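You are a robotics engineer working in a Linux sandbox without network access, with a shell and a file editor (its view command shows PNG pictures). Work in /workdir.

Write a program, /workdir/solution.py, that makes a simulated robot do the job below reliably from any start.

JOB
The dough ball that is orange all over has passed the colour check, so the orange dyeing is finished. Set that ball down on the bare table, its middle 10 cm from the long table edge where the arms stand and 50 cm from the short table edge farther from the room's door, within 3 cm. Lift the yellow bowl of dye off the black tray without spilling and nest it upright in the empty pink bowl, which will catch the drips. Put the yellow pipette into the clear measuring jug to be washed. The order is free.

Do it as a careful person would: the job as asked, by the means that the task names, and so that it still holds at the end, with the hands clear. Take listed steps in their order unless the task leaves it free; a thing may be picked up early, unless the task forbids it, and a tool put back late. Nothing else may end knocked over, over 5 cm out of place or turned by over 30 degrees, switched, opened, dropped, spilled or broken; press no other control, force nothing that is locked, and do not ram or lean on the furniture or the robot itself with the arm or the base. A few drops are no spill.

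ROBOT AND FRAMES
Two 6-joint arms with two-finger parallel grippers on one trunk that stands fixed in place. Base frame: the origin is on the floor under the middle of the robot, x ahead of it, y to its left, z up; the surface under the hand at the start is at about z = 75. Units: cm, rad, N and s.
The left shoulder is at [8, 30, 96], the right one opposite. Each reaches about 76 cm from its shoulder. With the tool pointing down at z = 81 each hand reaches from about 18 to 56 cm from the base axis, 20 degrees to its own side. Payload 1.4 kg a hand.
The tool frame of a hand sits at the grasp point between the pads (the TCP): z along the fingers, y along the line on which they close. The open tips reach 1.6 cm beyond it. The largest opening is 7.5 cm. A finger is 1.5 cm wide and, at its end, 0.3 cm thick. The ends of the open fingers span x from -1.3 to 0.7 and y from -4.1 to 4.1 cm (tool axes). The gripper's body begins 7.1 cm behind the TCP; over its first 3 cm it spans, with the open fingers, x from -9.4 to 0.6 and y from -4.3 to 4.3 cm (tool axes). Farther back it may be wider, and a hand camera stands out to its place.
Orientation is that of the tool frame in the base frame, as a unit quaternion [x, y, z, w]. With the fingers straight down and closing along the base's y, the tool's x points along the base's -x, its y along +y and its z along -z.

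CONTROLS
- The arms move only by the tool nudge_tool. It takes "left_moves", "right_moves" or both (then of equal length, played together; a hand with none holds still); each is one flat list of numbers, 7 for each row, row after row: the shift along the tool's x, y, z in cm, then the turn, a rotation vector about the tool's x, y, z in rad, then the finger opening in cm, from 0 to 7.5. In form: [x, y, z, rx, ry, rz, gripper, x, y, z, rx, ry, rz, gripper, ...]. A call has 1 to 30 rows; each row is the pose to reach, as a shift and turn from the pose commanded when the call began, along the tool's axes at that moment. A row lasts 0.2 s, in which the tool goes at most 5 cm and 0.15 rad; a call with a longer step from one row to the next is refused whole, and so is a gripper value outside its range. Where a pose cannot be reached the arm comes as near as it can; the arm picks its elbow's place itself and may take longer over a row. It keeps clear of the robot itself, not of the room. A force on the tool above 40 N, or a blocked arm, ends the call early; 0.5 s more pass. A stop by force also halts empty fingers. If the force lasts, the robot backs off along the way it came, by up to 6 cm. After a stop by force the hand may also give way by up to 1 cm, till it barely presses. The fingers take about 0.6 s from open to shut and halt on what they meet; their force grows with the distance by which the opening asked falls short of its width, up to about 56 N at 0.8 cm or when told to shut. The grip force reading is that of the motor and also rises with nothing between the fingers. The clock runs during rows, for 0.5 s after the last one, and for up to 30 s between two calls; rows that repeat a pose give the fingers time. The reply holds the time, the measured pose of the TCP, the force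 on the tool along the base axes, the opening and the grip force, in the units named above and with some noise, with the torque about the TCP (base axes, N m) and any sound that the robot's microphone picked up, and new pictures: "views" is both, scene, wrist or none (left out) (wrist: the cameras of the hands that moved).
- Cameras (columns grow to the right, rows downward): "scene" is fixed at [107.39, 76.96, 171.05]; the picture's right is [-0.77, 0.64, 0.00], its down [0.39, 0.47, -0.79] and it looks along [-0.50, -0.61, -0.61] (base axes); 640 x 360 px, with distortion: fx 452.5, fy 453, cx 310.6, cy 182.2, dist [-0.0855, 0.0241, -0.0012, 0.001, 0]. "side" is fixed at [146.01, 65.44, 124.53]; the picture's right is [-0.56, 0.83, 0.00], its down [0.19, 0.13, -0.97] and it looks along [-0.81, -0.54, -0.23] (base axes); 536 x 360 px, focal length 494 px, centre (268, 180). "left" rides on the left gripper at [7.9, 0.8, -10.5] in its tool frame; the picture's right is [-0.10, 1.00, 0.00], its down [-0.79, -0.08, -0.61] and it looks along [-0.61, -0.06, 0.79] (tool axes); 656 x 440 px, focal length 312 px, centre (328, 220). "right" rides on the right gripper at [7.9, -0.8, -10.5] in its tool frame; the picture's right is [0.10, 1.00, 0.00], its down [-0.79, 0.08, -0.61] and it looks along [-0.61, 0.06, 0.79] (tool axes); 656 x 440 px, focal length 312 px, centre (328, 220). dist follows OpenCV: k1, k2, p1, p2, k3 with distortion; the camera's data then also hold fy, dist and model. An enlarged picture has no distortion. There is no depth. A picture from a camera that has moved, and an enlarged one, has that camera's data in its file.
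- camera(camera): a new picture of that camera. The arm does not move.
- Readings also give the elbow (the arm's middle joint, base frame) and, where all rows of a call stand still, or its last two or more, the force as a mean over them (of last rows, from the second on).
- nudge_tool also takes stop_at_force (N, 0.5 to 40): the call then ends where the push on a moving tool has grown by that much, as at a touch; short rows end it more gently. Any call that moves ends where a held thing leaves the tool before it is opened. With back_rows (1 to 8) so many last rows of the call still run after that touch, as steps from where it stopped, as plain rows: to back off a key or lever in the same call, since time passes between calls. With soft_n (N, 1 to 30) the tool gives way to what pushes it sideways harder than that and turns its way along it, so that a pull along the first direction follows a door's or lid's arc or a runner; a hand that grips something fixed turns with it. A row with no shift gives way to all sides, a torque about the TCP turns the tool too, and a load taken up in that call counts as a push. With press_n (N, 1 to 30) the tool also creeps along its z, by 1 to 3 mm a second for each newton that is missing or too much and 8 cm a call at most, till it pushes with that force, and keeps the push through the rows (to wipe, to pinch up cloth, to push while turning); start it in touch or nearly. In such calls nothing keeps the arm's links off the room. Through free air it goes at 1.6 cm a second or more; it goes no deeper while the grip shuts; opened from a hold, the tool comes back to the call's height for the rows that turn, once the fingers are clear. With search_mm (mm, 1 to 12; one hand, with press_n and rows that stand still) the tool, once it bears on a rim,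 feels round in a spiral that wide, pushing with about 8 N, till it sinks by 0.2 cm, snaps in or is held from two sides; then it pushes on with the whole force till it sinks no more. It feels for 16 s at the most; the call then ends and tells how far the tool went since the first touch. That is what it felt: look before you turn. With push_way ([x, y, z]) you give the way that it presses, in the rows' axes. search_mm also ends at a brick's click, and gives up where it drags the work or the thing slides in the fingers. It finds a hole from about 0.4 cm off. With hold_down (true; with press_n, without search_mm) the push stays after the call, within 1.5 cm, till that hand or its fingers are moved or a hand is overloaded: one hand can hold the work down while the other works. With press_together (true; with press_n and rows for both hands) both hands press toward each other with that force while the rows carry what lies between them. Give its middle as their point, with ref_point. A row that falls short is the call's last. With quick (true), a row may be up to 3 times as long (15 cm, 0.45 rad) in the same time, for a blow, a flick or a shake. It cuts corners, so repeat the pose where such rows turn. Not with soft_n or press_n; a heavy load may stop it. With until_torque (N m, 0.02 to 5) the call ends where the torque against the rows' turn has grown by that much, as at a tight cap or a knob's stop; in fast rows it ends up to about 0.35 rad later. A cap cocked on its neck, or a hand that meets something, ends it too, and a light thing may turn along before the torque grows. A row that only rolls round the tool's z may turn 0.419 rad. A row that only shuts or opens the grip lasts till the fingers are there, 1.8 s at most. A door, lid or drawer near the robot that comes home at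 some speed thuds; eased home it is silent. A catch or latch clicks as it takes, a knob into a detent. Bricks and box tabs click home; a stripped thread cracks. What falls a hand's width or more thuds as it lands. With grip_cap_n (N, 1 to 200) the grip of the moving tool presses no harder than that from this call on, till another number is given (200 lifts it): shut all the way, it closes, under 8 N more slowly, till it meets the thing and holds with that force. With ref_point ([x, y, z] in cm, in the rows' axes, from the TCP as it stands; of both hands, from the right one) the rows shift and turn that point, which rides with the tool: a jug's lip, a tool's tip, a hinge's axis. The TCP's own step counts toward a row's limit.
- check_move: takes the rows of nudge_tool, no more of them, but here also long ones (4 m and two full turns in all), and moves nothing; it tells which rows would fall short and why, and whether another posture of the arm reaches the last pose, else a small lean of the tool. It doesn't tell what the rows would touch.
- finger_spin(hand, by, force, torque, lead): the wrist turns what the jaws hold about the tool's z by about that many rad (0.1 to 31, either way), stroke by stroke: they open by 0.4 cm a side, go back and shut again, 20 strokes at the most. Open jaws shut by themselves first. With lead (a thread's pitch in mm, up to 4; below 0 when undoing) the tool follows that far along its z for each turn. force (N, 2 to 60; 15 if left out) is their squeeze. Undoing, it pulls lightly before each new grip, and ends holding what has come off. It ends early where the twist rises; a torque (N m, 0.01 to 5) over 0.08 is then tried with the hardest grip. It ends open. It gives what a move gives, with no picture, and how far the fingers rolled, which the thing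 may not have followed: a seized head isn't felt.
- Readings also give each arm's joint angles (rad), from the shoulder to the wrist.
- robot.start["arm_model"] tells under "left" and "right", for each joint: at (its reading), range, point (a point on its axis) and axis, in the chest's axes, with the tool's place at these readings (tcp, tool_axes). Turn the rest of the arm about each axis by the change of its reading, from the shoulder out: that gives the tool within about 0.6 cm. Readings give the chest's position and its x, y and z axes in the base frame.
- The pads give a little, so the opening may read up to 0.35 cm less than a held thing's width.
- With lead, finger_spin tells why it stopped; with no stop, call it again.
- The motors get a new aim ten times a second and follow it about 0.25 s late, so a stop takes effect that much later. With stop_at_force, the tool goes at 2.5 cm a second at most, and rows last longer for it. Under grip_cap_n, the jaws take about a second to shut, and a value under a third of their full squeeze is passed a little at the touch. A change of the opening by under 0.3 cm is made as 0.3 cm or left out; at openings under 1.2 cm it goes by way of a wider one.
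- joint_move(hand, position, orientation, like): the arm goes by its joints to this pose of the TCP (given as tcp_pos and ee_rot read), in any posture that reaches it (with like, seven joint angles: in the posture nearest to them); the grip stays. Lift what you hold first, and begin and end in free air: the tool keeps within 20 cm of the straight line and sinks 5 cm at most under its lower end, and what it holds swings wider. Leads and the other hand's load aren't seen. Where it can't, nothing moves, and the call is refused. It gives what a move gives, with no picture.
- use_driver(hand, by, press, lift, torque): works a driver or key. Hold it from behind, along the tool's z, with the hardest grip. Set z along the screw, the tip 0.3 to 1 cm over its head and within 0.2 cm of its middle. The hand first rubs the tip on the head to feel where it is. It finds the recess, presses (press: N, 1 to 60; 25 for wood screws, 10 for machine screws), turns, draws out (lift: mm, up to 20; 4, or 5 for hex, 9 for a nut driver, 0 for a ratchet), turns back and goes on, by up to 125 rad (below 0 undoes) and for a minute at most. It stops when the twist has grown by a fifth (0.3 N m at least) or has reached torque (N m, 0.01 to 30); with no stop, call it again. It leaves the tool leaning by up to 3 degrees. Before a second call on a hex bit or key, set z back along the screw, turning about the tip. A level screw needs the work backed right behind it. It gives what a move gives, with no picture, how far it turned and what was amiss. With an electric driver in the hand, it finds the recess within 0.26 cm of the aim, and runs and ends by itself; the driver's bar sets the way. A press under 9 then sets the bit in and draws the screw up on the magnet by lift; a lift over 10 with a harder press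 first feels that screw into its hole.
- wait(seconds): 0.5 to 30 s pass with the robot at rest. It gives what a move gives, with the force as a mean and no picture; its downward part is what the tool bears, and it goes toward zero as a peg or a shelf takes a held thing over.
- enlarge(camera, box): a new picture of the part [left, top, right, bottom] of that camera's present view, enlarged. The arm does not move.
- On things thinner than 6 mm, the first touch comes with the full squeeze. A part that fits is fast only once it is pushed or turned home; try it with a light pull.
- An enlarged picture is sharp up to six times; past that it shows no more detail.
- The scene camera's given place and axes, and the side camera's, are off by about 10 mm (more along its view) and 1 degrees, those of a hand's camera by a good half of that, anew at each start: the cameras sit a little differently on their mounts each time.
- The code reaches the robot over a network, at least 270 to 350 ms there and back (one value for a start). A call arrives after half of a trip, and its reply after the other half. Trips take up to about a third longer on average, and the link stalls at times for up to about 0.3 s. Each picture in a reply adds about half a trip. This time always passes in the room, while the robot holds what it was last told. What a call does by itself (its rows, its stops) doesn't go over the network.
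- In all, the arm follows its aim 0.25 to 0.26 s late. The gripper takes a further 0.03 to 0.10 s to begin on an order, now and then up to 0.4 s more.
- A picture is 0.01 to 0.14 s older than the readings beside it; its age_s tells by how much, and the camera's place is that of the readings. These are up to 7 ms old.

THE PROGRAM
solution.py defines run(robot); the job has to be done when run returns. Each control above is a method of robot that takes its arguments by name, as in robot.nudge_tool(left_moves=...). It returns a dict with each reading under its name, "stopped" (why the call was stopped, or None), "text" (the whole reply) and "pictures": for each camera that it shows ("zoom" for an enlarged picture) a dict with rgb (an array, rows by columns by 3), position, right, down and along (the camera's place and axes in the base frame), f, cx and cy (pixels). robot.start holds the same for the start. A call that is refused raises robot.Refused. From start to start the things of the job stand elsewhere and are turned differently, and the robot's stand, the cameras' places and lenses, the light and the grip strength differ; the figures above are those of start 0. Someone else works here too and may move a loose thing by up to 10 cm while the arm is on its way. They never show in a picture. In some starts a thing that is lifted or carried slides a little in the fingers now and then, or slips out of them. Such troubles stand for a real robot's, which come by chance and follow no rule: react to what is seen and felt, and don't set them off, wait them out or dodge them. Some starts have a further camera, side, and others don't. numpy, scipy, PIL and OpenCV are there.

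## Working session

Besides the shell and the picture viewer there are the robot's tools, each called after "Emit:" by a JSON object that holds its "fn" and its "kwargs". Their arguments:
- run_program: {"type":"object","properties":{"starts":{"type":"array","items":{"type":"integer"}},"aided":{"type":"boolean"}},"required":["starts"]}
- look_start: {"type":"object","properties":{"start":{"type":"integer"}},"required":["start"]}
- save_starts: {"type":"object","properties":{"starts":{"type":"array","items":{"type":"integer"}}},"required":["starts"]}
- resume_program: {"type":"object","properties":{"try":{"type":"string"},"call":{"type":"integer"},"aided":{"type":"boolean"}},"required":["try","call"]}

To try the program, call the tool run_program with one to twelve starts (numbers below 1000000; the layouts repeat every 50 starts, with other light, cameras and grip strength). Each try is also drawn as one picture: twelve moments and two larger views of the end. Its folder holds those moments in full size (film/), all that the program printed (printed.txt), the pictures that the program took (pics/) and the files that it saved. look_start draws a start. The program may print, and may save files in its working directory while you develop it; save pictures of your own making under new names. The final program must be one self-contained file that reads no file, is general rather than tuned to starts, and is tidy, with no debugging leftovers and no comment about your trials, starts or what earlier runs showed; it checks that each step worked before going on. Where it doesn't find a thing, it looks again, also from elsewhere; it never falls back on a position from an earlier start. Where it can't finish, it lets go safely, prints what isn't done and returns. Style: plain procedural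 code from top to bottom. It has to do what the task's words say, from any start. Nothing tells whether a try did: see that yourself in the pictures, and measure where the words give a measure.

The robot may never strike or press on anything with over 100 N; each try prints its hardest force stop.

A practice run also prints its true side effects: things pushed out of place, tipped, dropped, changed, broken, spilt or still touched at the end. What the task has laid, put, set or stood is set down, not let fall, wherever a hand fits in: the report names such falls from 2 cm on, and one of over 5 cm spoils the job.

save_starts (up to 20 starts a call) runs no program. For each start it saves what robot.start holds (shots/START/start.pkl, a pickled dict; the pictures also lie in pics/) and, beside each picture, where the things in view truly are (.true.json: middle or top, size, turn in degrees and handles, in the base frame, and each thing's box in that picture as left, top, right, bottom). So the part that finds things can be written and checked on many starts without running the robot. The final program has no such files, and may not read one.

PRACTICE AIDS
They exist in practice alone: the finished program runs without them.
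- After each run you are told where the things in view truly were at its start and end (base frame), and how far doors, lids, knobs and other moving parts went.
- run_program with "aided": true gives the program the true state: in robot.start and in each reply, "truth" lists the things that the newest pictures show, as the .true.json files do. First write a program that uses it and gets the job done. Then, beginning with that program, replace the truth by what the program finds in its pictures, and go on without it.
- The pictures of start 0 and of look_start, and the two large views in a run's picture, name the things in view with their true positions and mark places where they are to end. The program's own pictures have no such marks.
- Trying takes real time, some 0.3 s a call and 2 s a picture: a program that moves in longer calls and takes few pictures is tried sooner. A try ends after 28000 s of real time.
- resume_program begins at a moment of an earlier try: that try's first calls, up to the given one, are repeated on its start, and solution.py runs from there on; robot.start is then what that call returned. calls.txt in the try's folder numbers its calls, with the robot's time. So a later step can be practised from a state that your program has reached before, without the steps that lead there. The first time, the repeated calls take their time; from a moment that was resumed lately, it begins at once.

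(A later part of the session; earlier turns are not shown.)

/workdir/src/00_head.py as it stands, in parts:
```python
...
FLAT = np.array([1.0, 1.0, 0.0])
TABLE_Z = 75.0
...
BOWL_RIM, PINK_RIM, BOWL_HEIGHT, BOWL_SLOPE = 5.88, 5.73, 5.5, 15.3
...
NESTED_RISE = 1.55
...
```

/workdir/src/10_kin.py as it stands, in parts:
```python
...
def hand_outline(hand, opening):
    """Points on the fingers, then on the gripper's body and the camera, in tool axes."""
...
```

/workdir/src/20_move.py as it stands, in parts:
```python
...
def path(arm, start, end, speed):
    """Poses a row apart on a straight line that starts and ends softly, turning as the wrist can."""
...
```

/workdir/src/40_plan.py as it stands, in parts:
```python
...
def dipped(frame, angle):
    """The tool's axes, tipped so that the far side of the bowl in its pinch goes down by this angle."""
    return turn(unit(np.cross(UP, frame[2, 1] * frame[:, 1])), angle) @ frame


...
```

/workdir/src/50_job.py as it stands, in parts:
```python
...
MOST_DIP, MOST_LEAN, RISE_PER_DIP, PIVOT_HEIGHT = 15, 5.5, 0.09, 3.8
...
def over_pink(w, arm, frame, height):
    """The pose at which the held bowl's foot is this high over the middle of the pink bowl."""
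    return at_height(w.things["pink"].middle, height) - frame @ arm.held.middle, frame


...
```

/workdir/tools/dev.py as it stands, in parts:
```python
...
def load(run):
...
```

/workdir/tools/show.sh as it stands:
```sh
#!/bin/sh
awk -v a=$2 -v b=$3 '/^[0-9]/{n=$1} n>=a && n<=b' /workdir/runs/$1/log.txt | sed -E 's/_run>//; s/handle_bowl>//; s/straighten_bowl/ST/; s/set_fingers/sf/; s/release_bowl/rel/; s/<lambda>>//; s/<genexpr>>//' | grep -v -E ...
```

```bash
cd /workdir && W=220 tools/show.sh 046_start157 20 90
```

```text
20 43.9 r survey>move 19 [ 35.7 -59.6 100. ] D47.4 t15 r0 F [-2  3 -2] gap 7.49 0.0  
21 None camera right survey
22 47.7 r survey>move 12 [ 28.8 -45.9 100. ] D38.5 t10 r0 F [-1 -2  0] gap 7.49 0.1  
23 None camera right survey
24 50.5 r survey>move 7 [ 30.6 -39.   99.1] D36.5 t10 r-0 F [ 2 -3  1] gap 7.49 0.1  
   SURVEY 35s [ 55.31 -21.89  75.  ] [-0.3 -0.5 -0.2 -0.3 -0.1  3.9] [-0.1 -0.6  0.8 -4.6 -0.3 -3.8]
   SEEN jug middle=[ 69.1 -20.1  75. ] score=0.83
   SEEN yellow middle=[70.84  8.97 75.37] cover=0.72 fill=0.98 score=0.71
   SEEN pink middle=[51.28 35.96 75.  ] cover=1.0 fill=0.98 score=0.98
   SEEN ball middle=[68.08 19.76 77.57] cover=0.83 fill=0.88 score=0.73
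   SEEN pipette middle=[53.53 -3.64 75.5 ] heading=-88.2 score=0.96
   PIPETTE_DONE False
25 85.3 r handle_pipette>look_for>face>travel 20 [40.9 -9.6 96.3] D43.4 t16 r4 F [-4 -4 -1] gap 7.49 0.1  
26 None camera right handle_pipette>look_for>see
   SEEN pipette middle=[53.59 -3.14 75.5 ] heading=-88.7 score=0.94
   PLAN_WASHING None
   PLAN_RELAYING arm=right tcp=[53.61 -4.01 76.75] score=4.93 place=[ 53.34 -16.21  75.5 ] turn=-171.3
27 93.4 r handle_pipette>take_pipette>close_in>travel 27 [53.3 -5.6 86.3] D49.0 t27 r-61 F [-7 -2  0] gap 7.49 0.1  
28 None camera right handle_pipette>take_pipette>close_in>see
   SEEN pipette middle=[53.55 -3.02 75.5 ] heading=-88.52 score=0.89
29 97.3 r handle_pipette>take_pipette>close_in>travel 10 [53.1 -4.2 81.4] D48.2 t28 r-60 F [0 0 1] gap 3.04 0.0  
30 None camera right handle_pipette>take_pipette>close_in>see
   SEEN pipette middle=[53.54 -3.03 75.5 ] heading=-88.43 score=0.99
31 101.0 r handle_pipette>take_pipette>settle>settle>move 8 [52.9 -3.4 78.4] D48.2 t27 r-59 F [-5 -3  1] gap 3.04 0.1  
32 102.9 r handle_pipette>take_pipette>settle>settle 5 [53.  -3.3 78.3] D48.1 t27 r-59 F [ 1  0 -1] gap 3.04 0.1  
         settled [-0.02 -0.06 -0.29] 0.3 at [53.55 -3.96 77.66]
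33 105.7 r handle_pipette>take_pipette>move 9 [53.2 -3.2 77.5] D47.9 t28 r-60 F [-1 -1  4] gap 3.04 0.2  
         miss [0.2 0.1 0.7] 0.8 sag [0.2 0.1 0.2]
34 107.0 r handle_pipette>take_pipette>relax 2 [53.3 -3.2 77.7] D48.0 t28 r-60 F [5 2 1] gap 3.04 0.0  
35 111.0 r handle_pipette>take_pipette>grip>shut_on>sf 8 [53.2 -3.2 77.6] D47.9 t28 r-59 F [-2 -1  0] gap 0.62 27.6  
36 113.7 r handle_pipette>take_pipette>rise>move 9 [53.1 -3.3 81.2] D48.6 t28 r-60 F [ 1  0 -2] gap 0.62 28.0  
      TRUE yellow pipette [53.2 -3.6 79. ] -88.0 2
         miss [-0.1 -0.1 -0.3] 0.6 sag [0.1 0.  0.2]
37 119.8 r handle_pipette>set_down>travel 30 [53.1 -6.2 81.4] D51.2 t15 r-15 F [ 3  2 -2] gap 0.62 28.0 stopped in row 26 (right hand): the force on the tool passed its limit at 40 N (the readings are from after the stop
      TRUE yellow pipette [50.8 -7.8 77.7] -133.0 19
38 126.7 r free_hands>set_down>travel 30 [53.8 -3.1 81.9] D48.2 t29 r-59 F [ 3  1 -1] gap 0.62 27.5  ['stops so far: 1, the hardest at 40 N']
      TRUE yellow pipette [54.  -3.4 79.7] -88.0 4
39 127.7 r free_hands>set_down>travel 1 [53.8 -3.1 81.9] D48.2 t29 r-59 F [ 3  2 -1] gap 0.62 27.8  ['stops so far: 1, the hardest at 40 N']
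         miss [0.6 0.1 1.3] 2.1 sag [-0.3 -0.  -0.6]
40 130.4 r free_hands>set_down>settle>settle>move 9 [53.5 -3.  79.6] D48.1 t28 r-59 F [-2  0  2] gap 0.62 28.2  ['stops so far: 1, the hardest at 40 N']
      TRUE yellow pipette [53.7 -3.4 77.5] -88.0 3
         miss [0.3 0.1 0.7] 0.9 sag [-0.5 -0.1 -1. ]
41 132.0 r free_hands>set_down>settle>settle 4 [53.3 -3.1 78.8] D48.0 t28 r-59 F [1 1 2] gap 0.62 27.8  ['stops so far: 1, the hardest at 40 N']
      TRUE yellow pipette [53.5 -3.5 76.8] -88.0 3
         settled [0.12 0.02 0.02] 0.4 at [53.81 -3.75 78.11]
42 134.9 r free_hands>set_down>move 10 [53.4 -3.  77.8] D48.1 t28 r-60 F [-1 -1  2] gap 0.62 27.4  ['stops so far: 1, the hardest at 40 N']
      TRUE yellow pipette [53.6 -3.4 75.8] -88.0 2
         miss [0.2 0.1 0.6] 0.3 sag [-0.5 -0.1 -1. ]
43 136.3 r free_hands>set_down>relax 3 [53.6 -3.1 78.1] D48.0 t28 r-59 F [-6 -3 -1] gap 0.62 27.3  ['stops so far: 1, the hardest at 40 N']
44 138.4 r free_hands>set_down>back_off>sf 5 [53.7 -3.1 78.2] D48.1 t28 r-59 F [ 4  1 -2] gap 2.42 0.0  ['stops so far: 1, the hardest at 40 N']
      TRUE yellow pipette [53.7 -3.4 75.5] -88.0 2
45 141.4 r free_hands>set_down>back_off>move 11 [54.3 -3.8 82.3] D48.5 t29 r-60 F [ 3  3 -1] gap 2.42 0.1  ['stops so far: 1, the hardest at 40 N']
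         miss [0.6 0.1 1.1] 1.3 sag [-0.4 -0.1 -0.7]
46 144.3 r free_hands>set_down>back_off>rise>move 10 [54.4 -3.9 88.2] D49.6 t30 r-60 F [-3  0 -2] gap 2.42 0.1  ['stops so far: 1, the hardest at 40 N']
         miss [ 0.1 -0.   0.9] 1.1 sag [-0.4 -0.  -1.2]
   PIPETTE_DONE False
47 150.6 r handle_pipette>look_for>face>travel 27 [41.1 -8.9 95.9] D43.7 t16 r5 F [3 1 1] gap 7.49 0.0  ['stops so far: 1, the hardest at 40 N']
         miss [-0.3 -0.1 -0.5] 0.2 sag [-0.2  0.1 -0.9]
48 None camera right handle_pipette>look_for>see
   SEEN pipette middle=[54.2  -3.01 75.5 ] heading=-88.63 score=0.95
   PLAN_WASHING None
   PLAN_RELAYING arm=right tcp=[54.12 -3.71 76.78] score=4.84 place=[ 53.34 -14.21  75.5 ] turn=28.63
49 158.4 r handle_pipette>take_pipette>close_in>travel 22 [53.7 -4.3 86.9] D49.9 t20 r-58 F [-7 -3  0] gap 7.49 0.1  ['stops so far: 1, the hardest at 40 N']
         miss [0.4 0.1 0.6] 0.4 sag [-0.5 -0.  -1.3]
50 None camera right handle_pipette>take_pipette>close_in>see
   SEEN pipette middle=[54.05 -2.48 75.5 ] heading=-88.33 score=0.91
51 163.5 r handle_pipette>take_pipette>close_in>travel 10 [53.5 -3.  81.2] D49.0 t20 r-57 F [11  6  0] gap 3.0 0.1  ['stops so far: 1, the hardest at 40 N']
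         miss [ 0.2  0.  -0.4] 0.5 sag [-0.6 -0.1 -1.1]
52 None camera right handle_pipette>take_pipette>close_in>see
   SEEN pipette middle=[54.2  -2.71 75.5 ] heading=-88.36 score=0.99
53 167.2 r handle_pipette>take_pipette>settle>settle>move 7 [53.7 -2.6 79. ] D48.9 t19 r-57 F [-1 -2  2] gap 3.0 0.2  ['stops so far: 1, the hardest at 40 N']
         miss [0.1 0.  0.3] 0.4 sag [-0.7 -0.1 -1.3]
54 168.6 r handle_pipette>take_pipette>settle>settle 3 [53.6 -2.6 78.3] D48.9 t19 r-57 F [2 1 2] gap 3.0 0.0  ['stops so far: 1, the hardest at 40 N']
55 170.7 r handle_pipette>take_pipette>settle>settle 5 [53.4 -2.7 78.3] D48.8 t19 r-58 F [11  6 -2] gap 3.0 0.1  ['stops so far: 1, the hardest at 40 N']
56 172.1 r handle_pipette>take_pipette>settle>settle 3 [53.4 -2.7 78.7] D48.8 t19 r-57 F [-1 -1 -1] gap 3.0 0.1  ['stops so far: 1, the hardest at 40 N']
         settled [-0.21 -0.01  0.08] 0.4 at [53.92 -3.42 78.06]
57 175.2 r handle_pipette>take_pipette>move 11 [53.6 -2.5 77.6] D48.9 t19 r-57 F [-7 -4  4] gap 3.0 0.8  ['stops so far: 1, the hardest at 40 N']
         miss [0.  0.1 0.8] 0.2 sag [-0.7 -0.1 -1.3]
58 176.6 r handle_pipette>take_pipette>relax 3 [53.9 -2.6 78.2] D48.9 t20 r-57 F [ 1  2 -1] gap 3.0 0.0  ['stops so far: 1, the hardest at 40 N']
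59 180.4 r handle_pipette>take_pipette>grip>shut_on>sf 8 [54.2 -2.4 78.6] D48.9 t20 r-57 F [6 3 0] gap 0.0 0.0  ['stops so far: 1, the hardest at 40 N']
      TRUE yellow pipette [54.6 -3.3 75.6] -87.0 45
60 182.5 r handle_pipette>take_pipette>grip>back_off>sf 5 [54.1 -2.4 78.5] D48.9 t20 r-57 F [ 6  3 -2] gap 2.42 0.0  ['stops so far: 1, the hardest at 40 N']
      TRUE yellow pipette [55.1 -3.3 75.7] -86.0 90
61 185.6 r handle_pipette>take_pipette>grip>back_off>move 11 [54.7 -2.8 82.7] D49.2 t22 r-58 F [ 5  4 -1] gap 2.42 0.1  ['stops so far: 1, the hardest at 40 N']
         miss [0.6 0.2 1.3] 1.6 sag [-0.4 -0.1 -0.8]
62 188.4 r handle_pipette>take_pipette>grip>back_off>rise>move 10 [54.8 -2.8 88.7] D50.5 t23 r-58 F [-8 -4 -1] gap 2.42 0.0  ['stops so far: 1, the hardest at 40 N']
         miss [0.1 0.1 0.9] 1.2 sag [-0.4 -0.1 -1.3]
   PIPETTE_DONE False
63 193.9 r handle_pipette>look_for>face>travel 23 [41.  -8.9 96. ] D43.8 t16 r5 F [5 2 1] gap 7.49 0.0  ['stops so far: 1, the hardest at 40 N']
         miss [-0.5 -0.2 -0.4] 0.5 sag [-0.1  0.  -1.1]
64 None camera right handle_pipette>look_for>see
   SEEN pipette middle=[55.42 -2.92 75.5 ] heading=-86.73 score=0.93
   PLAN_WASHING None
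   PLAN_RELAYING arm=right tcp=[55.31 -2.85 76.85] score=4.77 place=[ 51.33 -18.21  75.5 ] turn=-173.27
65 202.9 r handle_pipette>take_pipette>close_in>travel 30 [54.8 -4.  87.6] D47.9 t19 r105 F [-8 -3  0] gap 7.49 0.1  ['stops so far: 1, the hardest at 40 N']
66 205.2 r handle_pipette>take_pipette>close_in>travel 7 [55.6 -3.8 87.3] D48.1 t20 r111 F [-4 -1  0] gap 7.49 0.1  ['stops so far: 1, the hardest at 40 N']
         miss [0.6 0.1 0.6] 1.1 sag [-0.5 -0.1 -1.4]
67 None camera right handle_pipette>take_pipette>close_in>see
   SEEN pipette middle=[55.34 -2.96 75.5 ] heading=-86.37 score=0.94
68 209.8 r handle_pipette>take_pipette>close_in>travel 10 [55.2 -3.  81.7] D47.3 t19 r112 F [-9 -4  1] gap 3.59 0.0  ['stops so far: 1, the hardest at 40 N']
69 None camera right handle_pipette>take_pipette>close_in>see
   SEEN pipette middle=[55.3  -2.79 75.5 ] heading=-86.24 score=0.97
70 213.6 r handle_pipette>take_pipette>settle>settle>move 8 [55.3 -2.4 79.2] D47.3 t19 r112 F [-3 -2  1] gap 3.0 0.0  ['stops so far: 1, the hardest at 40 N']
         settled [ 0.14 -0.07  0.18] 0.3 at [55.33 -2.8  78.23]
71 216.6 r handle_pipette>take_pipette>move 11 [55.3 -2.2 77.8] D47.2 t19 r112 F [-3 -1  5] gap 3.0 0.4  ['stops so far: 1, the hardest at 40 N']
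         miss [0.2 0.  0.6] 0.2 sag [-0.6 -0.  -1.4]
72 218.0 r handle_pipette>take_pipette>relax 3 [55.8 -2.2 78.5] D47.3 t20 r112 F [-2  0  0] gap 3.0 0.0  ['stops so far: 1, the hardest at 40 N']
73 222.1 r handle_pipette>take_pipette>grip>shut_on>sf 8 [55.9 -2.2 78.8] D47.4 t20 r112 F [ 3  1 -2] gap 0.0 0.0  ['stops so far: 1, the hardest at 40 N']
      TRUE yellow pipette [55.9 -3.2 75.7] -91.0 97
74 224.2 r handle_pipette>take_pipette>grip>back_off>sf 5 [55.8 -2.2 78.8] D47.4 t20 r112 F [ 2  1 -1] gap 2.42 0.0  ['stops so far: 1, the hardest at 40 N']
75 227.3 r handle_pipette>take_pipette>grip>back_off>move 11 [56.3 -2.7 82.9] D47.6 t21 r111 F [ 0  0 -3] gap 2.42 0.0  ['stops so far: 1, the hardest at 40 N']
         miss [0.5 0.  1.1] 1.3 sag [-0.3 -0.  -0.7]
76 230.1 r handle_pipette>take_pipette>grip>back_off>rise>move 10 [56.3 -2.8 88.3] D48.6 t21 r111 F [ 2  1 -1] gap 2.42 0.2  ['stops so far: 1, the hardest at 40 N']
         miss [-0.  -0.   0.4] 0.6 sag [-0.3  0.  -0.9]
   PIPETTE_DONE False
77 237.0 r handle_pipette>look_for>face>travel 30 [42.7 -8.6 96.1] D45.0 t16 r9 F [2 1 0] gap 7.49 0.0  ['stops so far: 1, the hardest at 40 N']
78 239.0 r handle_pipette>look_for>face>travel 6 [42.5 -8.8 96.3] D44.9 t17 r5 F [5 2 0] gap 7.49 0.1  ['stops so far: 1, the hardest at 40 N']
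79 None camera right handle_pipette>look_for>see
   SEEN pipette middle=[56.11 -2.92 75.5 ] heading=-91.61 score=0.92
   PLAN_WASHING None
   PLAN_RELAYING arm=right tcp=[56.08 -3.93 76.71] score=4.54 place=[ 53.32 -20.21  75.5 ] turn=-168.39
80 248.1 r handle_pipette>take_pipette>close_in>travel 30 [56.2 -6.3 87.1] D49.1 t38 r-61 F [0 1 1] gap 7.49 0.0  ['stops so far: 1, the hardest at 40 N']
81 249.2 r handle_pipette>take_pipette>close_in>travel 1 [56.2 -6.3 87.1] D49.1 t38 r-61 F [1 1 2] gap 7.49 0.0  ['stops so far: 1, the hardest at 40 N']
         miss [0.6 0.2 0.9] 1.6 sag [-0.6 -0.  -1.4]
82 None camera right handle_pipette>take_pipette>close_in>see
   SEEN pipette middle=[56.05 -2.53 75.5 ] heading=-91.64 score=0.77
83 253.6 r handle_pipette>take_pipette>close_in>travel 11 [55.6 -4.4 81.1] D48.5 t37 r-59 F [10  2  0] gap 3.31 0.0  ['stops so far: 1, the hardest at 40 N']
         miss [ 0.1 -0.  -0.4] 0.4 sag [-0.6 -0.  -1.1]
84 None camera right handle_pipette>take_pipette>close_in>see
   SEEN pipette middle=[56.17 -2.32 75.5 ] heading=-91.42 score=1.0
85 257.3 r handle_pipette>take_pipette>settle>settle>move 8 [55.8 -2.6 79.3] D48.8 t37 r-57 F [-5 -3  2] gap 3.0 0.1  ['stops so far: 1, the hardest at 40 N']
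         miss [0.2 0.2 0.6] 0.2 sag [-0.8 -0.1 -1.5]
86 259.0 r handle_pipette>take_pipette>settle>settle 4 [55.4 -2.8 78.3] D48.5 t37 r-58 F [-2 -2  1] gap 3.0 0.0  ['stops so far: 1, the hardest at 40 N']
87 261.0 r handle_pipette>take_pipette>settle>settle 6 [55.7 -3.  78.9] D48.7 t37 r-58 F [-3 -1  0] gap 3.0 0.0  ['stops so far: 1, the hardest at 40 N']
         settled [-0.06  0.03  0.13] 0.2 at [56.08 -3.31 78.04]
88 264.1 r handle_pipette>take_pipette>move 11 [55.6 -3.  77.6] D48.6 t37 r-57 F [1 1 3] gap 3.0 0.0  ['stops so far: 1, the hardest at 40 N']
         miss [-0.2  0.   0.6] 1.0 sag [-0.8 -0.1 -1.5]
89 265.5 r handle_pipette>take_pipette>relax 3 [55.8 -3.  78.1] D48.7 t37 r-57 F [10  4 -3] gap 3.0 0.0  ['stops so far: 1, the hardest at 40 N']
90 269.6 r handle_pipette>take_pipette>grip>shut_on>sf 8 [56.2 -2.8 78.5] D48.7 t38 r-57 F [5 2 0] gap 0.0 9.4  ['stops so far: 1, the hardest at 40 N']
      TRUE yellow pipette [56.3 -3.2 75.6] -95.0 90
```

```bash
cd /workdir && W=220 tools/show.sh 046_start156 118 160
```

```text
118 None camera left look_for>see
   SEEN yellow middle=[70.79  8.7  75.32] cover=1.0 fill=0.96 score=0.96
   PLAN_BOWL arm=left tcp=[68.36 13.21 78.84] score=0.97 place=[50.82 32.84 76.47] turn=0.0
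119 368.9 l close_in>travel 25 [65.1 13.7 86.5] D47.2 t42 r-46 F [-6  2  0] gap 7.5 0.0  
         miss [-0.2  0.3 -0.4] 0.5 sag [ 0.2 -0.2  0.2]
120 None camera left close_in>see
   SEEN yellow middle=[71.04  8.67 75.3 ] cover=0.78 fill=0.87 score=0.67
121 372.3 l close_in>travel 8 [67.2 13.4 84.2] D48.2 t44 r-45 F [0 0 1] gap 4.39 0.0  
         miss [ 0.4 -0.2  0.5] 1.1 sag [-0.1 -0.1 -0.1]
122 None camera left close_in>see
   SEEN yellow middle=[71.02  8.68 75.34] cover=0.78 fill=0.84 score=0.65
123 377.8 l settle>settle>move 18 [68.9 13.8 78.9] D49.4 t43 r-45 F [-4  1  1] gap 2.9 0.0  
124 379.0 l settle>settle 2 [69.  13.7 78.9] D49.3 t43 r-45 F [1 0 2] gap 2.9 0.2  
125 380.6 l settle>settle 3 [68.5 13.9 78.1] D49.5 t42 r-45 F [-15   4   2] gap 2.9 0.0  
126 382.4 l settle>settle 5 [68.6 13.9 77.7] D49.2 t42 r-45 F [10 -3 -2] gap 2.9 0.0  
         settled [-0.23  0.12 -0.84] 0.4 at [68.36 13.3  78.02]
      TRUE yellow [70.7  9.1 78. ] 88.0 
      TRUE yellow [70.3  9.2 78. ] 86.0 
132 392.8 l grip>shut_on>sf 8 [68.7 13.8 78. ] D49.3 t42 r-45 F [ 4 -2  1] gap 0.59 58.1  
133 395.9 l lift_bowl>move 11 [68.  14.  79.4] D49.3 t41 r-44 F [ 1  0 -5] gap 0.59 58.3  
      TRUE yellow [69.7  9.5 79.5] 87.0 2
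         miss [-0.7  0.3 -1.5] 1.8 sag [ 0.9 -0.4  1.8]
   PLAN_NESTING frame
134 403.0 l nest_bowl>travel 30 [56.4 27.5 85.6] D37.5 t40 r-34 F [ 5 -2 -3] gap 0.59 57.4  
      TRUE yellow [58.2 23.  85.7] 88.0 2
135 407.9 l nest_bowl>travel 20 [48.5 37.  86.7] D30.6 t41 r-22 F [ 4  1 -3] gap 0.59 58.4  
      TRUE yellow [50.3 32.6 86.8] 88.0 1
         miss [ 0.  -0.5  0.6] 1.2 sag [ 0.9 -0.1  1.5]
136 409.7 l nest_bowl>settle>settle 5 [48.2 37.5 86.2] D30.1 t41 r-20 F [ 1 -1  0] gap 0.59 58.4  
      TRUE yellow [50.  33.  86.3] 87.0 1
         settled [-0.26 -0.02  0.11] 0.3 at [48.15 37.3  86.48]
137 None camera left nest_bowl>look_past_bowl
   SEEN pink middle=[50.99 32.83 74.95] cover=0.39 fill=1.0 score=0.39
   HELD [ 2.84 -3.88  3.11] foot [50.14 32.91 83.39] tilt [-0.18 -0.22]
   PLAN_NESTING frame
138 412.6 l nest_bowl>travel 5 [49.  37.  85.8] D30.6 t41 r-21 F [-5  0 -2] gap 0.59 58.5  
      TRUE yellow [50.6 32.7 85.9] 87.0 1
139 414.2 l nest_bowl>settle>settle 4 [49.2 37.5 85.9] D30.8 t41 r-21 F [-3 -2 -1] gap 0.57 58.2  
      TRUE yellow [50.9 33.  85.9] 87.0 1
         settled [0.14 0.05 0.23] 0.4 at [49.16 37.29 86.11]
140 None camera left nest_bowl>look_past_bowl
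   SEEN pink middle=[51.02 32.82 74.96] cover=0.44 fill=1.0 score=0.44
   HELD [ 2.86 -3.76  2.99] foot [51.   32.96 83.09] tilt [ 0.6  -0.88]
141 418.6 l nest_bowl>move 13 [48.9 37.4 82.1] D29.4 t42 r-21 F [-1  0  1] gap 0.57 57.6  
      TRUE yellow [50.7 32.9 82.2] 88.0 
         miss [-0.3 -0.   0.1] 0.4 sag [1.  0.  1.4]
142 425.5 l nest_bowl>let_bowl_in>move 30 [49.1 37.2 82. ] D31.1 t39 r-16 F [-2  0 -1] gap 0.57 58.1  
      TRUE yellow [50.7 32.9 81.1] 86.0 14
143 427.3 l nest_bowl>let_bowl_in>move 5 [49.1 37.2 82. ] D31.1 t39 r-16 F [-5  0 -1] gap 0.57 57.8  
         miss [-0.1 -0.   0.3] 0.5 sag [1.  0.  1.4]
144 430.4 l nest_bowl>let_bowl_in>move 11 [49.  37.2 81.6] D30.9 t39 r-16 F [-1  0  3] gap 0.57 58.0  
      TRUE yellow [50.7 32.9 80.8] 86.0 14
         miss [ 0.4 -0.1  1.1] 2.0 sag [1.  0.  1.4]
145 432.0 l nest_bowl>let_bowl_in>sf 4 [49.  37.2 81.6] D30.9 t39 r-16 F [-2  0  2] gap 0.63 6.4  
146 434.5 l nest_bowl>let_bowl_in>back_off>sf 5 [49.1 37.1 81.7] D31.0 t39 r-16 F [0 1 0] gap 3.02 0.1  
      TRUE yellow [50.5 33.9 80.7] 89.0 14
      TRUE pink [50.7 33.8 77.7] 114.0 
147 437.6 l nest_bowl>let_bowl_in>back_off>move 11 [48.  36.6 84.3] D30.7 t39 r-17 F [ 2  2 -2] gap 3.04 0.0  
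      TRUE yellow [50.7 30.5 79.3] 106.0 
      TRUE pink [50.7 30.5 77.7] 126.0 
148 440.4 l nest_bowl>let_bowl_in>back_off>rise>move 10 [48.1 36.6 89.3] D32.7 t39 r-17 F [ 0  1 -4] gap 3.04 0.0  
149 444.9 l bowl_done>bowl_in_pink>face>travel 18 [37.1 31.9 96.2] D37.7 t12 r-0 F [ 0  0 -2] gap 7.5 0.0  
150 None camera left bowl_done>bowl_in_pink
   NOTE_NESTED None
      lean [0.45 0.33] centre [50.97 30.43 79.12] pink [50.98 30.44 75.  ]
   BOWL_DONE True
151 450.5 l pipette_done>face>travel 21 [ 43.8   0.6 100.4] D49.8 t22 r-0 F [-5  5 -3] gap 7.5 0.1  
152 None camera left pipette_done
   SEEN jug middle=[ 69.3 -20.9  75. ] score=0.43
   IN_JUG True
153 457.3 l pipette_done>make_way>park>travel 25 [30.5 38.9 98.7] D36.6 t9 r-0 F [-3 -2 -2] gap 7.5 0.2  
154 462.0 r pipette_done>face>travel 19 [ 53.8 -23.1  96.4] D50.4 t16 r-1 F [-8 -1 -2] gap 7.5 0.1  
155 None camera right pipette_done
   SEEN jug middle=[ 69.3 -20.1  75. ] score=0.85
   IN_JUG True
   PIPETTE_DONE True
156 465.9 r ball_done>look_for>face>travel 10 [ 40.8 -24.2  96.2] D39.9 t15 r-2 F [5 0 3] gap 7.5 0.0  
157 None camera right ball_done>look_for>see
   SEEN ball middle=[ 54.54 -22.05  77.57] cover=1.0 fill=0.9 score=0.9
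   BALL_DONE True
158 470.2 r bowl_done>bowl_in_pink>make_way>park>travel 13 [ 30.6 -39.3  99. ] D36.1 t13 r-2 F [2 1 0] gap 7.5 0.2  
159 472.9 l bowl_done>bowl_in_pink>face>travel 9 [37.1 30.2 95.8] D37.6 t11 r-0 F [-4  0 -1] gap 7.5 0.1  
160 None camera left bowl_done>bowl_in_pink
   NOTE_NESTED None
      lean [-0.19  0.83] centre [50.98 30.34 79.11] pink [50.98 30.35 75.  ]
   BOWL_DONE True
```

```bash
cd /workdir && grep -E "^37 " runs/046_start157/log.txt; ls runs/046_start157 | head -30; sed -n 35,40p runs/046_start157/calls.txt | cut -c1-400; grep -h "stopped in row" runs/0[34]*/log.txt | cut -c1-600 | tail -12
```

```text
37 119.8 r handle_pipette>set_down>travel 30 [53.1 -6.2 81.4] D51.2 t15 r-15 F [ 3  2 -2] gap 0.62 28.0 stopped in row 26 (right hand): the force on the tool passed its limit at 40 N (the readings are from after the stop); the commanded pose is now the measured one ['stops so far: 1, the hardest at 40 N']
calls.txt
cp_handle_ball_126.pkl
cp_handle_ball_143.pkl
cp_handle_bowl_162.pkl
cp_handle_pipette_109.pkl
cp_handle_pipette_193.pkl
cp_handle_pipette_207.pkl
cp_handle_pipette_222.pkl
cp_handle_pipette_237.pkl
cp_handle_pipette_24.pkl
cp_handle_pipette_252.pkl
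cp_handle_pipette_268.pkl
cp_handle_pipette_46.pkl
cp_handle_pipette_62.pkl
cp_handle_pipette_76.pkl
cp_handle_pipette_93.pkl
cp_let_bowl_in_184.pkl
cp_nest_bowl_179.pkl
film
film.png
log.pkl
log.txt
pics
printed.txt
solution.py
start.pkl
survey.pkl
35 111.0 s nudge_tool
36 113.7 s nudge_tool
37 119.8 s nudge_tool
38 126.7 s nudge_tool
39 127.7 s nudge_tool
40 130.4 s nudge_tool
197 526.5 l _run><lambda>>unnest>lift_bowl>move 11 [36.2 34.  85.1] D23.9 t20 r82 F [ 0  0 -1] gap 0.0 44.8 stopped in row 5 (left hand): the held thing left the tool; the commanded pose is now the measured one 
253 671.3 l _run><lambda>>unnest>lift_bowl>move 11 [32.5 39.2 86.1] D24.2 t20 r-60 F [0 0 0] gap 0.0 44.4 stopped in row 7 (left hand): the held thing left the tool; the commanded pose is now the measured one 
163 441.7 l _run><lambda>>unnest>lift_bowl>move 11 [36.6 38.2 86.3] D27.1 t19 r-65 F [0 1 1] gap 0.0 45.4 stopped in row 7 (left hand): the held thing left the tool; the commanded pose is now the measured one 
35 111.5 l _run>handle_ball>set_down>travel 30 [ 51.8 -16.6  86.2] D47.9 t52 r5 F [-5  5  0] gap 2.19 0.1 stopped in row 15 (left hand): the held thing left the tool; the commanded pose is now the measured one 
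194 515.7 l _run><lambda>>unnest>lift_bowl>move 11 [45.8 26.5 85.2] D30.6 t42 r-79 F [ 0  0 -1] gap 0.0 42.3 stopped in row 11 (left hand): the held thing left the tool; the commanded pose is now the measured one 
80 228.4 l _run>handle_bowl>nest_bowl>travel 30 [59.3 16.5 86.1] D45.4 t33 r-56 F [0 0 0] gap 0.0 39.8 stopped in row 18 (left hand): the held thing left the tool; the commanded pose is now the measured one 
361 996.5 l _run>handle_bowl>straighten_bowl>move 24 [43.5 22.8 83.1] D34.1 t18 r-47 F [ 0 -1  0] gap 0.0 38.5 stopped in row 18 (left hand): the held thing left the tool; the commanded pose is now the measured one 
128 354.5 l _run><genexpr>><lambda>>unnest>rise>move 14 [42.9 24.2 89.3] D29.4 t27 r94 F [1 0 0] gap 0.0 43.8 stopped in row 10 (left hand): the held thing left the tool; the commanded pose is now the measured one 
37 119.8 r handle_pipette>set_down>travel 30 [53.1 -6.2 81.4] D51.2 t15 r-15 F [ 3  2 -2] gap 0.62 28.0 stopped in row 26 (right hand): the force on the tool passed its limit at 40 N (the readings are from after the stop); the commanded pose is now the measured one ['stops so far: 1, the hardest at 40 N']
```

```bash
cd /workdir && cat tools/inlog.py tools/rp.py tools/summ.py tools/resume.py tools/multi.sh; ls tools exps
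```

```text
import sys,re,glob,numpy as np
def vec(s): return np.array([float(x) for x in s.split()])
KEY=sys.argv[1]
for d in sorted(x for a in sys.argv[2:] for x in glob.glob('/workdir/runs/%s*'%a)):
    T={}; out=[]; on=False; prev=None
    for l in open(d+'/log.txt'):
        m=re.match(r'(\d+) \S+ [lr] (\S+) \d+ \[(.*?)\] .* gap (\S+) (\S+)',l)
        if m:
            now=KEY in m[2]
            if now and not on: out=['%s_%s #%s'%(d.split('/')[-1][:3],d.split('start')[1],m[1]),'Y%.1f t%s'%(T['yellow'][0][2],T['yellow'][2] or 0)]; prev=None
            if on and not now: print(' '.join(out))
            on=now
            if on:
                tail=m[2].split(KEY)[1].replace('>release_bowl','').replace('>shut_on',''); k={'>move':'mv','>set_fingers':'f%s/%.0f'%(m[4],float(m[5])),'>back_off>set_fingers':'open','>back_off>move':'back'}.get(tail,'')
                if k and k!=prev and not (k[0]=='f' and float(m[4])>0.95): out.append('|'+k)
                prev=k
        m=re.match(r'\s+TRUE (yellow|pink) \[(.*?)\] (\S+) ?(\S*)',l)
        if m:
            c=vec(m[2]); old=T.get(m[1]); T[m[1]]=(c,float(m[3]),m[4])
            if on and old:
                dy=(float(m[3])-old[1]+180)%360-180; dd=np.linalg.norm((c-old[0])[:2])
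                out.append('Y%.1f t%s'%(c[2],m[4] or 0) if m[1]=='yellow' else 'P(%.1f%s%s)'%(dd,' y%+.0f'%dy if abs(dy)>3 else '',' t'+m[4] if m[4] else ''))
# replay of pictures of full runs (009+)
import sys; sys.path.insert(0,'/workdir/tools')
import dev
from dev import *
exec(compile(open('/workdir/src/45_look.py').read(),'45_look','exec'),dev.__dict__)
exec(compile(open('/workdir/src/50_job.py').read(),'50_job','exec'),dev.__dict__)
from dev import *
def world(run):
    w=load(run); A,w.table,w.clutter=pickle.load(open(f'/workdir/runs/{run}/survey.pkl','rb'))
    for a,x in zip(w.arms,A): a.mount,a.error,a.balance,a.shift=x
    w.target=w.table.corner+FROM_LONG_EDGE*w.table.inward+FROM_SHORT_EDGE*w.table.along
    return w
def at(w,n):
    k=[i for i,x in enumerate(w.pics) if x[0]['n']==n][0]; v=mkview(w,k); r=w.pics[k][0]
    w.things={a:new_thing(*b) for a,b in r['things'].items()}
    for a in w.arms: a.held=None
    if r['held']: v.arm.held=SimpleNamespace(**r['held'])
    v.n=n
    return v
import sys,re,glob,numpy as np
np.set_printoptions(precision=1,suppress=True,linewidth=200)
def vec(s): return np.array([float(x) for x in s.split()])
NM={'all-orange dough ball':'ball','yellow pipette':'pipette','measuring jug':'jug'}
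for d in sorted(glob.glob('/workdir/runs/%s_*'%sys.argv[1])):
    T={};T0={};errs={};out=[];sett=[];tilt=0;calls=0;fmax=0
    for l in open(d+'/log.txt'):
        m=re.match(r'\s+TRUE (.*?) \[(.*?)\] (\S+) ?(\S*)',l)
        if m:
            n=NM.get(m[1],m[1]); T[n]=vec(m[2]); T0.setdefault(n,T[n])
            if n=='jug': T[n]=T[n]-1.5*np.array([np.cos(np.radians(float(m[3]))),np.sin(np.radians(float(m[3]))),0])
            if n=='yellow' and m[4]: tilt=max(tilt,float(m[4]))
        m=re.match(r'\s+(SEEN|MOVED) (\w+) middle=\[(.*?)\]',l)
        if m and m[2] in T: errs.setdefault(m[2],[]).append(np.linalg.norm((vec(m[3])-T[m[2]])[:2]))
        if m and m[1]=='MOVED': out.append('MOVED '+m[2])
        m=re.match(r'\s+SURVEY (\S+) \[(.*?)\]',l)
        if m and 'ball' in T0: out.append('target%s'%(vec(m[2])-T0['ball']-[-13,-42,0])[:2])
        m=re.match(r'\s+settled \[(.*?)\]',l)
        if m: sett.append(np.linalg.norm(vec(m[1])))
        m=re.match(r'\s+SEE (\w+) False',l)
        if m and not last.endswith('handle_bowl>look_past_bowl\n'): out.append('no-'+m[1])
        m=re.match(r'\s+PLAN_(\w+) (.*)',l)
        if m and m[1] in('BALL','BOWL','RELAYING','WASHING') : out.append(m[1][:4].lower()+':'+(m[2][4]+(re.search(r'score=(\S+)',m[2])[1] if 'score' in m[2] else '') if m[2].startswith('arm') else '-'))
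        if m and m[1] in('NESTING','INSERTION') and m[2].strip()=='None': out.append('NO-'+m[1])
        if 'IN_JUG False' in l: out.append('not-in-jug')
        if 'stopped' in l: out.append('STOP(%s)'%l.split()[3].replace('handle_',''))
        if 'out of reach' in l: out.append('REACH')
        if 'grip>back_off>set_f' in l: out.append('MISSED')
        if re.match(r'\d',l): last=l
    print(d.split('/')[-1],' '.join(out),'| err',' '.join('%s%.1f'%(k[:3],max(v)) for k,v in errs.items()),'| settle %.2f'%max(sett+[0]),'tilt',tilt,'pink moved',(T['pink']-T0['pink'])[:2] if T else '','yz',T['yellow'][2] if T else '')
# usage: resume.py checkpoint-name finish(0/1) RUN... ; builds solution.py that goes on from that checkpoint of whichever run is resumed
import sys,glob,base64,os,re,pickle,zlib
os.system('/workdir/tools/build.sh dev >/dev/null'); S={}
for run in sys.argv[3:]:
    f=sorted(glob.glob('/workdir/runs/%s/cp_%s_*.pkl'%(run,sys.argv[1])),key=lambda s:int(re.findall(r'\d+',s)[-1]))[0]
    w,a,st,n=pickle.load(open(f,'rb')); w.clutter=w.clutter.round(2)
    t=float([l.split()[1] for l in open('/workdir/runs/%s/calls.txt'%run) if l.split()[0]==str(n)][0])
    S[t]=base64.b64encode(zlib.compress(pickle.dumps((w,a,st,n)))); print(run,'call',n,t)
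s=open('/workdir/solution.py').read().replace('STATE = None','STATE = (%r, %r, %r)'%(sys.argv[1],S,sys.argv[2]=='1'))
open('/workdir/solution.py','w').write(s); print(len(s))
#!/bin/sh
/workdir/tools/build.sh dev >/dev/null; cat /workdir/exps/multi.py /workdir/exps/v$1.py >> /workdir/solution.py; python3 -m py_compile /workdir/solution.py
exps:
a.py
b.py
c.py
inject.py
multi.py
rest.py
seat.py
v0.py
v1.py
vA.py
vB.py
vC.py

tools:
ba.py
bowl.py
build.sh
build_aided.sh
dev.py
ends.py
exp.sh
exp1.py
fric.py
inlog.py
kin.py
lib.py
mont.py
moves.py
multi.sh
pic.py
plans.py
plans2.py
resume.py
rp.py
show.sh
slide.py
slides.py
sub.py
summ.py
t_bowlplan.py
t_cal.py
t_col.py
t_err.py
t_find.py
t_match.py
t_model.py
t_near.py
t_reg.py
t_round.py
t_tilt.py
truepose.py
```

```bash
cd /workdir && cat > tools/dips.py <<'EOF'
import sys,glob,re,pickle
sys.path.insert(0,'/workdir/tools')
from rp import *
np.set_printoptions(precision=1,suppress=True,linewidth=200)
def vec(s): return np.array([float(x) for x in s.split()])
for d in sorted(x for a in sys.argv[1:] for x in glob.glob('/workdir/runs/%s*'%a)):
    for f in glob.glob(d+'/cp_let_bowl_in_*.pkl'):
        w,(arm,upright),st,n=pickle.load(open(f,'rb'))
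        for dip in range(30):
            tcp, frame = over_pink(w, arm, dipped(upright, dip), NESTED_RISE + RISE_PER_DIP * dip)
            tcp -= PIVOT_HEIGHT * (frame @ arm.held.up) * FLAT
            cl=(tcp + hand_outline(arm.hand, arm.held.gap)[:6] @ frame.T)[:, 2].min() - TABLE_Z - BOWL_HEIGHT
            if dip==15: cl15=cl
            if cl>0.3: break
        if dip<=15: cl15=cl
        tips=(hand_outline(arm.hand, arm.held.gap)[:6]-arm.held.middle)@arm.held.up
        L=open(d+'/log.txt').read().split('\n'); i=[k for k,l in enumerate(L) if l.startswith('%d '%(n+1))][0]
        ev=[];P=None;T={};miss=None
        for k,l in enumerate(L):
            m=re.match(r'\s+TRUE (yellow|pink) \[(.*?)\] (\S+) ?(\S*)',l)
            if k>=i and re.match(r'\d',l):
                if 'let_bowl_in' not in l: break
                ph='open' if 'back_off>set_f' in l else 'back' if 'back_off' in l else 'ease' if 'set_f' in l else 'mv'
            if k>=i and 'miss' in l and ph=='mv': miss=vec(re.search(r'\[(.*?)\]',l)[1])[2]
            if m:
                c=vec(m[2])
                if k>=i and m[1]=='pink': ev.append('%s:P%.1f'%(ph,np.linalg.norm(c-T['pink'])))
                if k>=i and m[1]=='yellow' and ph!='mv': ev.append('%s:t%s'%(ph,m[4] or 0))
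                T[m[1]]=c
        print(d.split('/')[-1],'depth %.1f'%(BOWL_HEIGHT-tips.min()),'dip',dip,'clear %.1f'%cl15,'sagz %.1f'%arm.sag[2],'actual %.1f'%(cl15-0.3-0.6*arm.sag[2]+miss),*ev)
EOF
python3 tools/dips.py 041 042 043 045 046 2>&1 | tail -70
```

```text
041_start135 depth 3.4 dip 12 clear 0.3 sagz 1.2 actual 0.2 mv:P0.4 mv:P0.4
041_start135 depth 3.6 dip 14 clear 0.4 sagz 1.3 actual 0.2 ease:P0.3
041_start135 depth 3.5 dip 13 clear 0.4 sagz 1.4 actual 0.3 ease:t0 ease:P1.4
042_start105 depth 3.6 dip 14 clear 0.4 sagz 1.1 actual 0.2 mv:P0.3 ease:t12
042_start105 depth 3.7 dip 15 clear 0.5 sagz 1.3 actual 0.2
042_start107 depth 2.5 dip 7 clear 0.3 sagz 1.6 actual 0.2 ease:t0 ease:P0.4 ease:t0 ease:P0.3
042_start107 depth 3.3 dip 12 clear 0.4 sagz 1.5 actual 0.4 ease:t8 ease:P0.5
042_start107 depth 2.4 dip 7 clear 0.5 sagz 1.5 actual 0.3 ease:t5 ease:P0.4 ease:t0 ease:P0.3
042_start107 depth 2.6 dip 8 clear 0.3 sagz 1.6 actual 0.4 open:t0 open:P0.3
042_start107 depth 3.1 dip 11 clear 0.4 sagz 1.3 actual 0.2 mv:P0.3 ease:t4 ease:P0.9 ease:t0 ease:P0.4
042_start107 depth 2.5 dip 7 clear 0.3 sagz 1.6 actual 0.4 mv:P0.3 ease:t0 ease:P1.0
042_start107 depth 4.0 dip 17 clear 0.1 sagz 1.4 actual 0.0 ease:t12 ease:P0.5
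042_start107 depth 3.5 dip 13 clear 0.4 sagz 1.4 actual 0.2 ease:t13
042_start107 depth 3.3 dip 12 clear 0.4 sagz 1.5 actual 0.3 mv:P0.4
042_start108 depth 3.5 dip 13 clear 0.4 sagz 1.2 actual 0.0 mv:P0.4 ease:t12 ease:P0.6 open:t0
042_start108 depth 3.5 dip 14 clear 0.4 sagz 1.3 actual 0.3 mv:P0.4 ease:t5 ease:P1.0 ease:P0.4
042_start108 depth 3.6 dip 14 clear 0.4 sagz 1.2 actual 0.2
042_start108 depth 3.5 dip 13 clear 0.4 sagz 1.2 actual 0.1 mv:P0.3
042_start108 depth 3.5 dip 13 clear 0.4 sagz 1.3 actual 0.2
042_start108 depth 3.6 dip 14 clear 0.4 sagz 1.3 actual 0.1 mv:P0.3 ease:t5 ease:P0.8 ease:t0 ease:P0.5
042_start108 depth 3.6 dip 14 clear 0.4 sagz 1.2 actual 0.1 mv:P0.3
042_start110 depth 3.4 dip 13 clear 0.4 sagz 1.2 actual 0.2 mv:P0.5
042_start110 depth 3.5 dip 14 clear 0.4 sagz 1.2 actual 0.2 mv:P0.5
042_start110 depth 3.5 dip 13 clear 0.4 sagz 1.2 actual 0.2 mv:P0.3
042_start112 depth 3.6 dip 14 clear 0.4 sagz 1.2 actual 0.3
042_start112 depth 3.7 dip 14 clear 0.3 sagz 1.2 actual 0.2 mv:P0.3
042_start112 depth 3.6 dip 14 clear 0.4 sagz 1.2 actual 0.3
042_start112 depth 3.1 dip 11 clear 0.5 sagz 1.1 actual 0.4
042_start112 depth 3.7 dip 14 clear 0.3 sagz 1.2 actual 0.1 mv:P0.3
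042_start112 depth 3.4 dip 13 clear 0.5 sagz 1.2 actual 0.3
042_start112 depth 3.5 dip 13 clear 0.3 sagz 1.1 actual 0.3 mv:P0.3 ease:t11 ease:P0.3
042_start112 depth 2.3 dip 6 clear 0.4 sagz 1.2 actual 0.4 ease:t0 ease:P0.5
042_start112 depth 3.4 dip 13 clear 0.4 sagz 1.2 actual 0.2 mv:P0.4
042_start113 depth 3.2 dip 11 clear 0.3 sagz 1.2 actual 0.2 mv:P0.3
042_start113 depth 3.6 dip 14 clear 0.4 sagz 1.2 actual 0.3
042_start113 depth 3.6 dip 14 clear 0.4 sagz 1.0 actual 0.2 mv:P0.3 ease:t4 ease:P1.0 open:t0 open:P1.1
042_start113 depth 3.9 dip 16 clear 0.2 sagz 1.1 actual -0.1 ease:t6 ease:P1.0 ease:t0 ease:P2.0
042_start114 depth 3.4 dip 13 clear 0.4 sagz 1.0 actual 0.3 ease:t1 ease:P0.6
043_start100 depth 3.3 dip 12 clear 0.3 sagz 1.2 actual 0.0 mv:P0.4
043_start109 depth 3.6 dip 14 clear 0.4 sagz 1.2 actual 0.2 mv:P0.3 open:t0
043_start111 depth 3.5 dip 13 clear 0.4 sagz 0.9 actual 0.1 mv:P0.3
043_start115 depth 3.5 dip 13 clear 0.3 sagz 1.2 actual 0.0 mv:P0.4
043_start116 depth 3.7 dip 15 clear 0.4 sagz 0.9 actual 0.2
043_start117 depth 3.5 dip 13 clear 0.4 sagz 1.1 actual 0.1 mv:P0.3 open:t0 open:P0.3
043_start119 depth 3.6 dip 14 clear 0.4 sagz 0.9 actual 0.2
043_start120 depth 3.5 dip 13 clear 0.4 sagz 1.2 actual 0.1 open:t0
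043_start123 depth 3.0 dip 10 clear 0.4 sagz 1.2 actual 0.6 mv:P0.4 mv:P0.3
043_start124 depth 3.8 dip 15 clear 0.3 sagz 1.4 actual -0.0 mv:P0.3
043_start126 depth 3.5 dip 13 clear 0.4 sagz 0.9 actual 0.3 open:t0
043_start127 depth 2.0 dip 5 clear 0.5 sagz 0.9 actual 0.4 ease:t5 open:t0
045_start128 depth 3.4 dip 12 clear 0.3 sagz 1.0 actual 0.3
045_start130 depth 3.3 dip 12 clear 0.4 sagz 1.4 actual 0.0 mv:P0.4
045_start131 depth 2.9 dip 9 clear 0.3 sagz 0.9 actual 0.2
045_start136 depth 3.3 dip 12 clear 0.4 sagz 0.6 actual 0.4
045_start137 depth 3.7 dip 15 clear 0.4 sagz 0.9 actual 0.2 mv:P0.3
045_start139 depth 3.6 dip 14 clear 0.5 sagz 0.6 actual 0.5 mv:P0.3
045_start150 depth 3.7 dip 15 clear 0.4 sagz 1.0 actual 0.2 mv:P0.3 open:t0
045_start152 depth 3.5 dip 13 clear 0.3 sagz 0.7 actual 0.2 open:t0 open:P0.3
046_start153 depth 3.7 dip 15 clear 0.4 sagz 1.2 actual 0.2 mv:P0.4
046_start156 depth 4.3 dip 19 clear -0.2 sagz 1.4 actual -0.2 open:t14 open:P0.9 back:t0 back:P3.3
046_start157 depth 3.5 dip 13 clear 0.4 sagz 1.6 actual 0.2 mv:P0.3 open:t5 open:P0.4
046_start163 depth 3.5 dip 13 clear 0.3 sagz 1.2 actual 0.3
046_start164 depth 3.0 dip 10 clear 0.3 sagz 0.8 actual 0.2 open:t0 open:P0.4
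046_start168 depth 3.7 dip 14 clear 0.3 sagz 1.5 actual 0.3 mv:P0.3 open:t0
046_start171 depth 3.4 dip 13 clear 0.4 sagz 1.1 actual 0.2 mv:P0.5 open:t0 open:P0.4
046_start172 depth 3.8 dip 15 clear 0.4 sagz 1.4 actual 0.0 mv:P0.6 open:t0
046_start175 depth 3.5 dip 14 clear 0.4 sagz 1.4 actual 0.2 mv:P0.3
046_start180 depth 3.4 dip 13 clear 0.4 sagz 1.4 actual 0.0 mv:P0.5
046_start184 depth 3.5 dip 13 clear 0.3 sagz 1.4 actual 0.2
046_start188 depth 3.5 dip 13 clear 0.3 sagz 1.2 actual 0.1 mv:P0.4
```

```bash
cd /workdir && python3 - <<'EOF'
import glob,re,numpy as np,collections
def vec(s): return np.array([float(x) for x in s.split()])
E=collections.defaultdict(list)
for d in sorted(glob.glob('runs/04[3-6]*')):
    n=0;last=''
    for l in open(d+'/log.txt'):
        m=re.match(r'(\d+) \S+ [lr] (\S+) ',l)
        if m:
            if m[2].endswith('settle>settle'): n+=1
            else: n=0
            last=m[2]; D=re.search(r' D(\S+)',l)[1]
        m=re.match(r'\s+settled \[(.*?)\]',l)
        if m:
            key=[k for k in ('straighten','nest_bowl','set_down','stand_in_jug','take_pipette','handle_ball','handle_bowl') if k in last]
            e=vec(m[1]); E[key[0] if key else last].append((np.linalg.norm(e),n,d[5:],e,D)); n=0
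for k,v in E.items():
    e=np.array([x[0] for x in v]); print(k,len(v),'med %.2f p90 %.2f max %.2f'%(np.median(e),np.percentile(e,90),e.max()),'nudges',np.bincount([x[1] for x in v]))
    for x in v:
        if x[0]>0.45: print('    ',x[1:])
EOF
```

```text
Traceback (most recent call last):
  File "<stdin>", line 6, in <module>
FileNotFoundError: [Errno 2] No such file or directory: 'runs/044_start100/log.txt'
```

```bash
cd /workdir && cat > tools/settles.py <<'EOF'
import glob,re,sys,numpy as np,collections
def vec(s): return np.array([float(x) for x in s.split()])
E=collections.defaultdict(list)
for f in sorted(x for a in sys.argv[1:] for x in glob.glob('/workdir/runs/%s*/log.txt'%a)):
    n=0;last='';d=f.split('/')[-2]
    for l in open(f):
        m=re.match(r'(\d+) \S+ [lr] (\S+) ',l)
        if m:
            if m[2].endswith('settle>settle'): n+=1
            else: n=0
            last=m[2]; D=re.search(r' D(\S+)',l)[1]; c=m[1]
        m=re.match(r'\s+settled \[(.*?)\]',l)
        if m:
            key=[k for k in ('straighten','nest_bowl','set_down','stand_in_jug','take_pipette','handle_ball','handle_bowl') if k in last]
            e=vec(m[1]); E[key[0] if key else 'other'].append((np.linalg.norm(e),n,d,c,e,D)); n=0
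for k,v in E.items():
    e=np.array([x[0] for x in v]); print(k,len(v),'med %.2f p90 %.2f max %.2f'%(np.median(e),np.percentile(e,90),e.max()),'nudges',np.bincount([x[1] for x in v]))
    for x in v:
        if x[0]>0.45: print('    ',*x[1:])
EOF
python3 tools/settles.py 043 045 046
```

```text
take_pipette 66 med 0.15 p90 0.27 max 0.62 nudges [51  4  6  5]
     3 046_start180 55 [0.34 0.25 0.45] 49.0
set_down 67 med 0.19 p90 0.29 max 0.57 nudges [50  9  1  7]
     3 043_start124 70 [-0.39  0.11 -0.4 ] 42.7
     3 046_start180 94 [-0.11  0.   -0.49] 48.8
stand_in_jug 31 med 0.24 p90 0.55 max 0.85 nudges [12  4  4 11]
     3 043_start126 65 [ 0.09 -0.06 -0.84] 49.5
     3 045_start150 107 [ 0.01 -0.01 -0.75] 49.8
     3 045_start152 71 [-0.1  -0.08 -0.58] 48.7
     3 046_start168 65 [ 0.1   0.1  -0.53] 50.3
handle_ball 43 med 0.16 p90 0.26 max 0.28 nudges [38  3  1  1]
handle_bowl 32 med 0.19 p90 0.26 max 0.88 nudges [20  3  4  5]
     3 046_start156 126 [-0.23  0.12 -0.84] 49.2
nest_bowl 49 med 0.18 p90 0.28 max 0.30 nudges [11 34  4]
straighten 20 med 0.16 p90 0.24 max 0.26 nudges [17  3]
```

```bash
cd /workdir && ls runs/046_start156/pics | tail -20; grep -h "TRUE yellow \[" runs/0[34]*/log.txt | awk '{print $NF}' | grep -E '^[0-9]+$' | sort -n | uniq -c | tail -22 | tr '\n' ';'
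```

```text
148_left.json
148_left.png
150_left.json
150_left.png
152_left.json
152_left.png
169_left.json
169_left.png
172_left.json
172_left.png
183_left.json
183_left.png
186_left.json
186_left.png
189_right.json
189_right.png
191_right.json
191_right.png
194_left.json
194_left.png
     50 6;     35 7;     29 8;     26 9;     25 10;     19 11;     47 12;     74 13;     96 14;     43 15;     15 16;      4 17;      2 19;      1 28;      1 30;      1 33;      3 36;      2 37;      1 39;      1 44;      1 74;      1 77;
```

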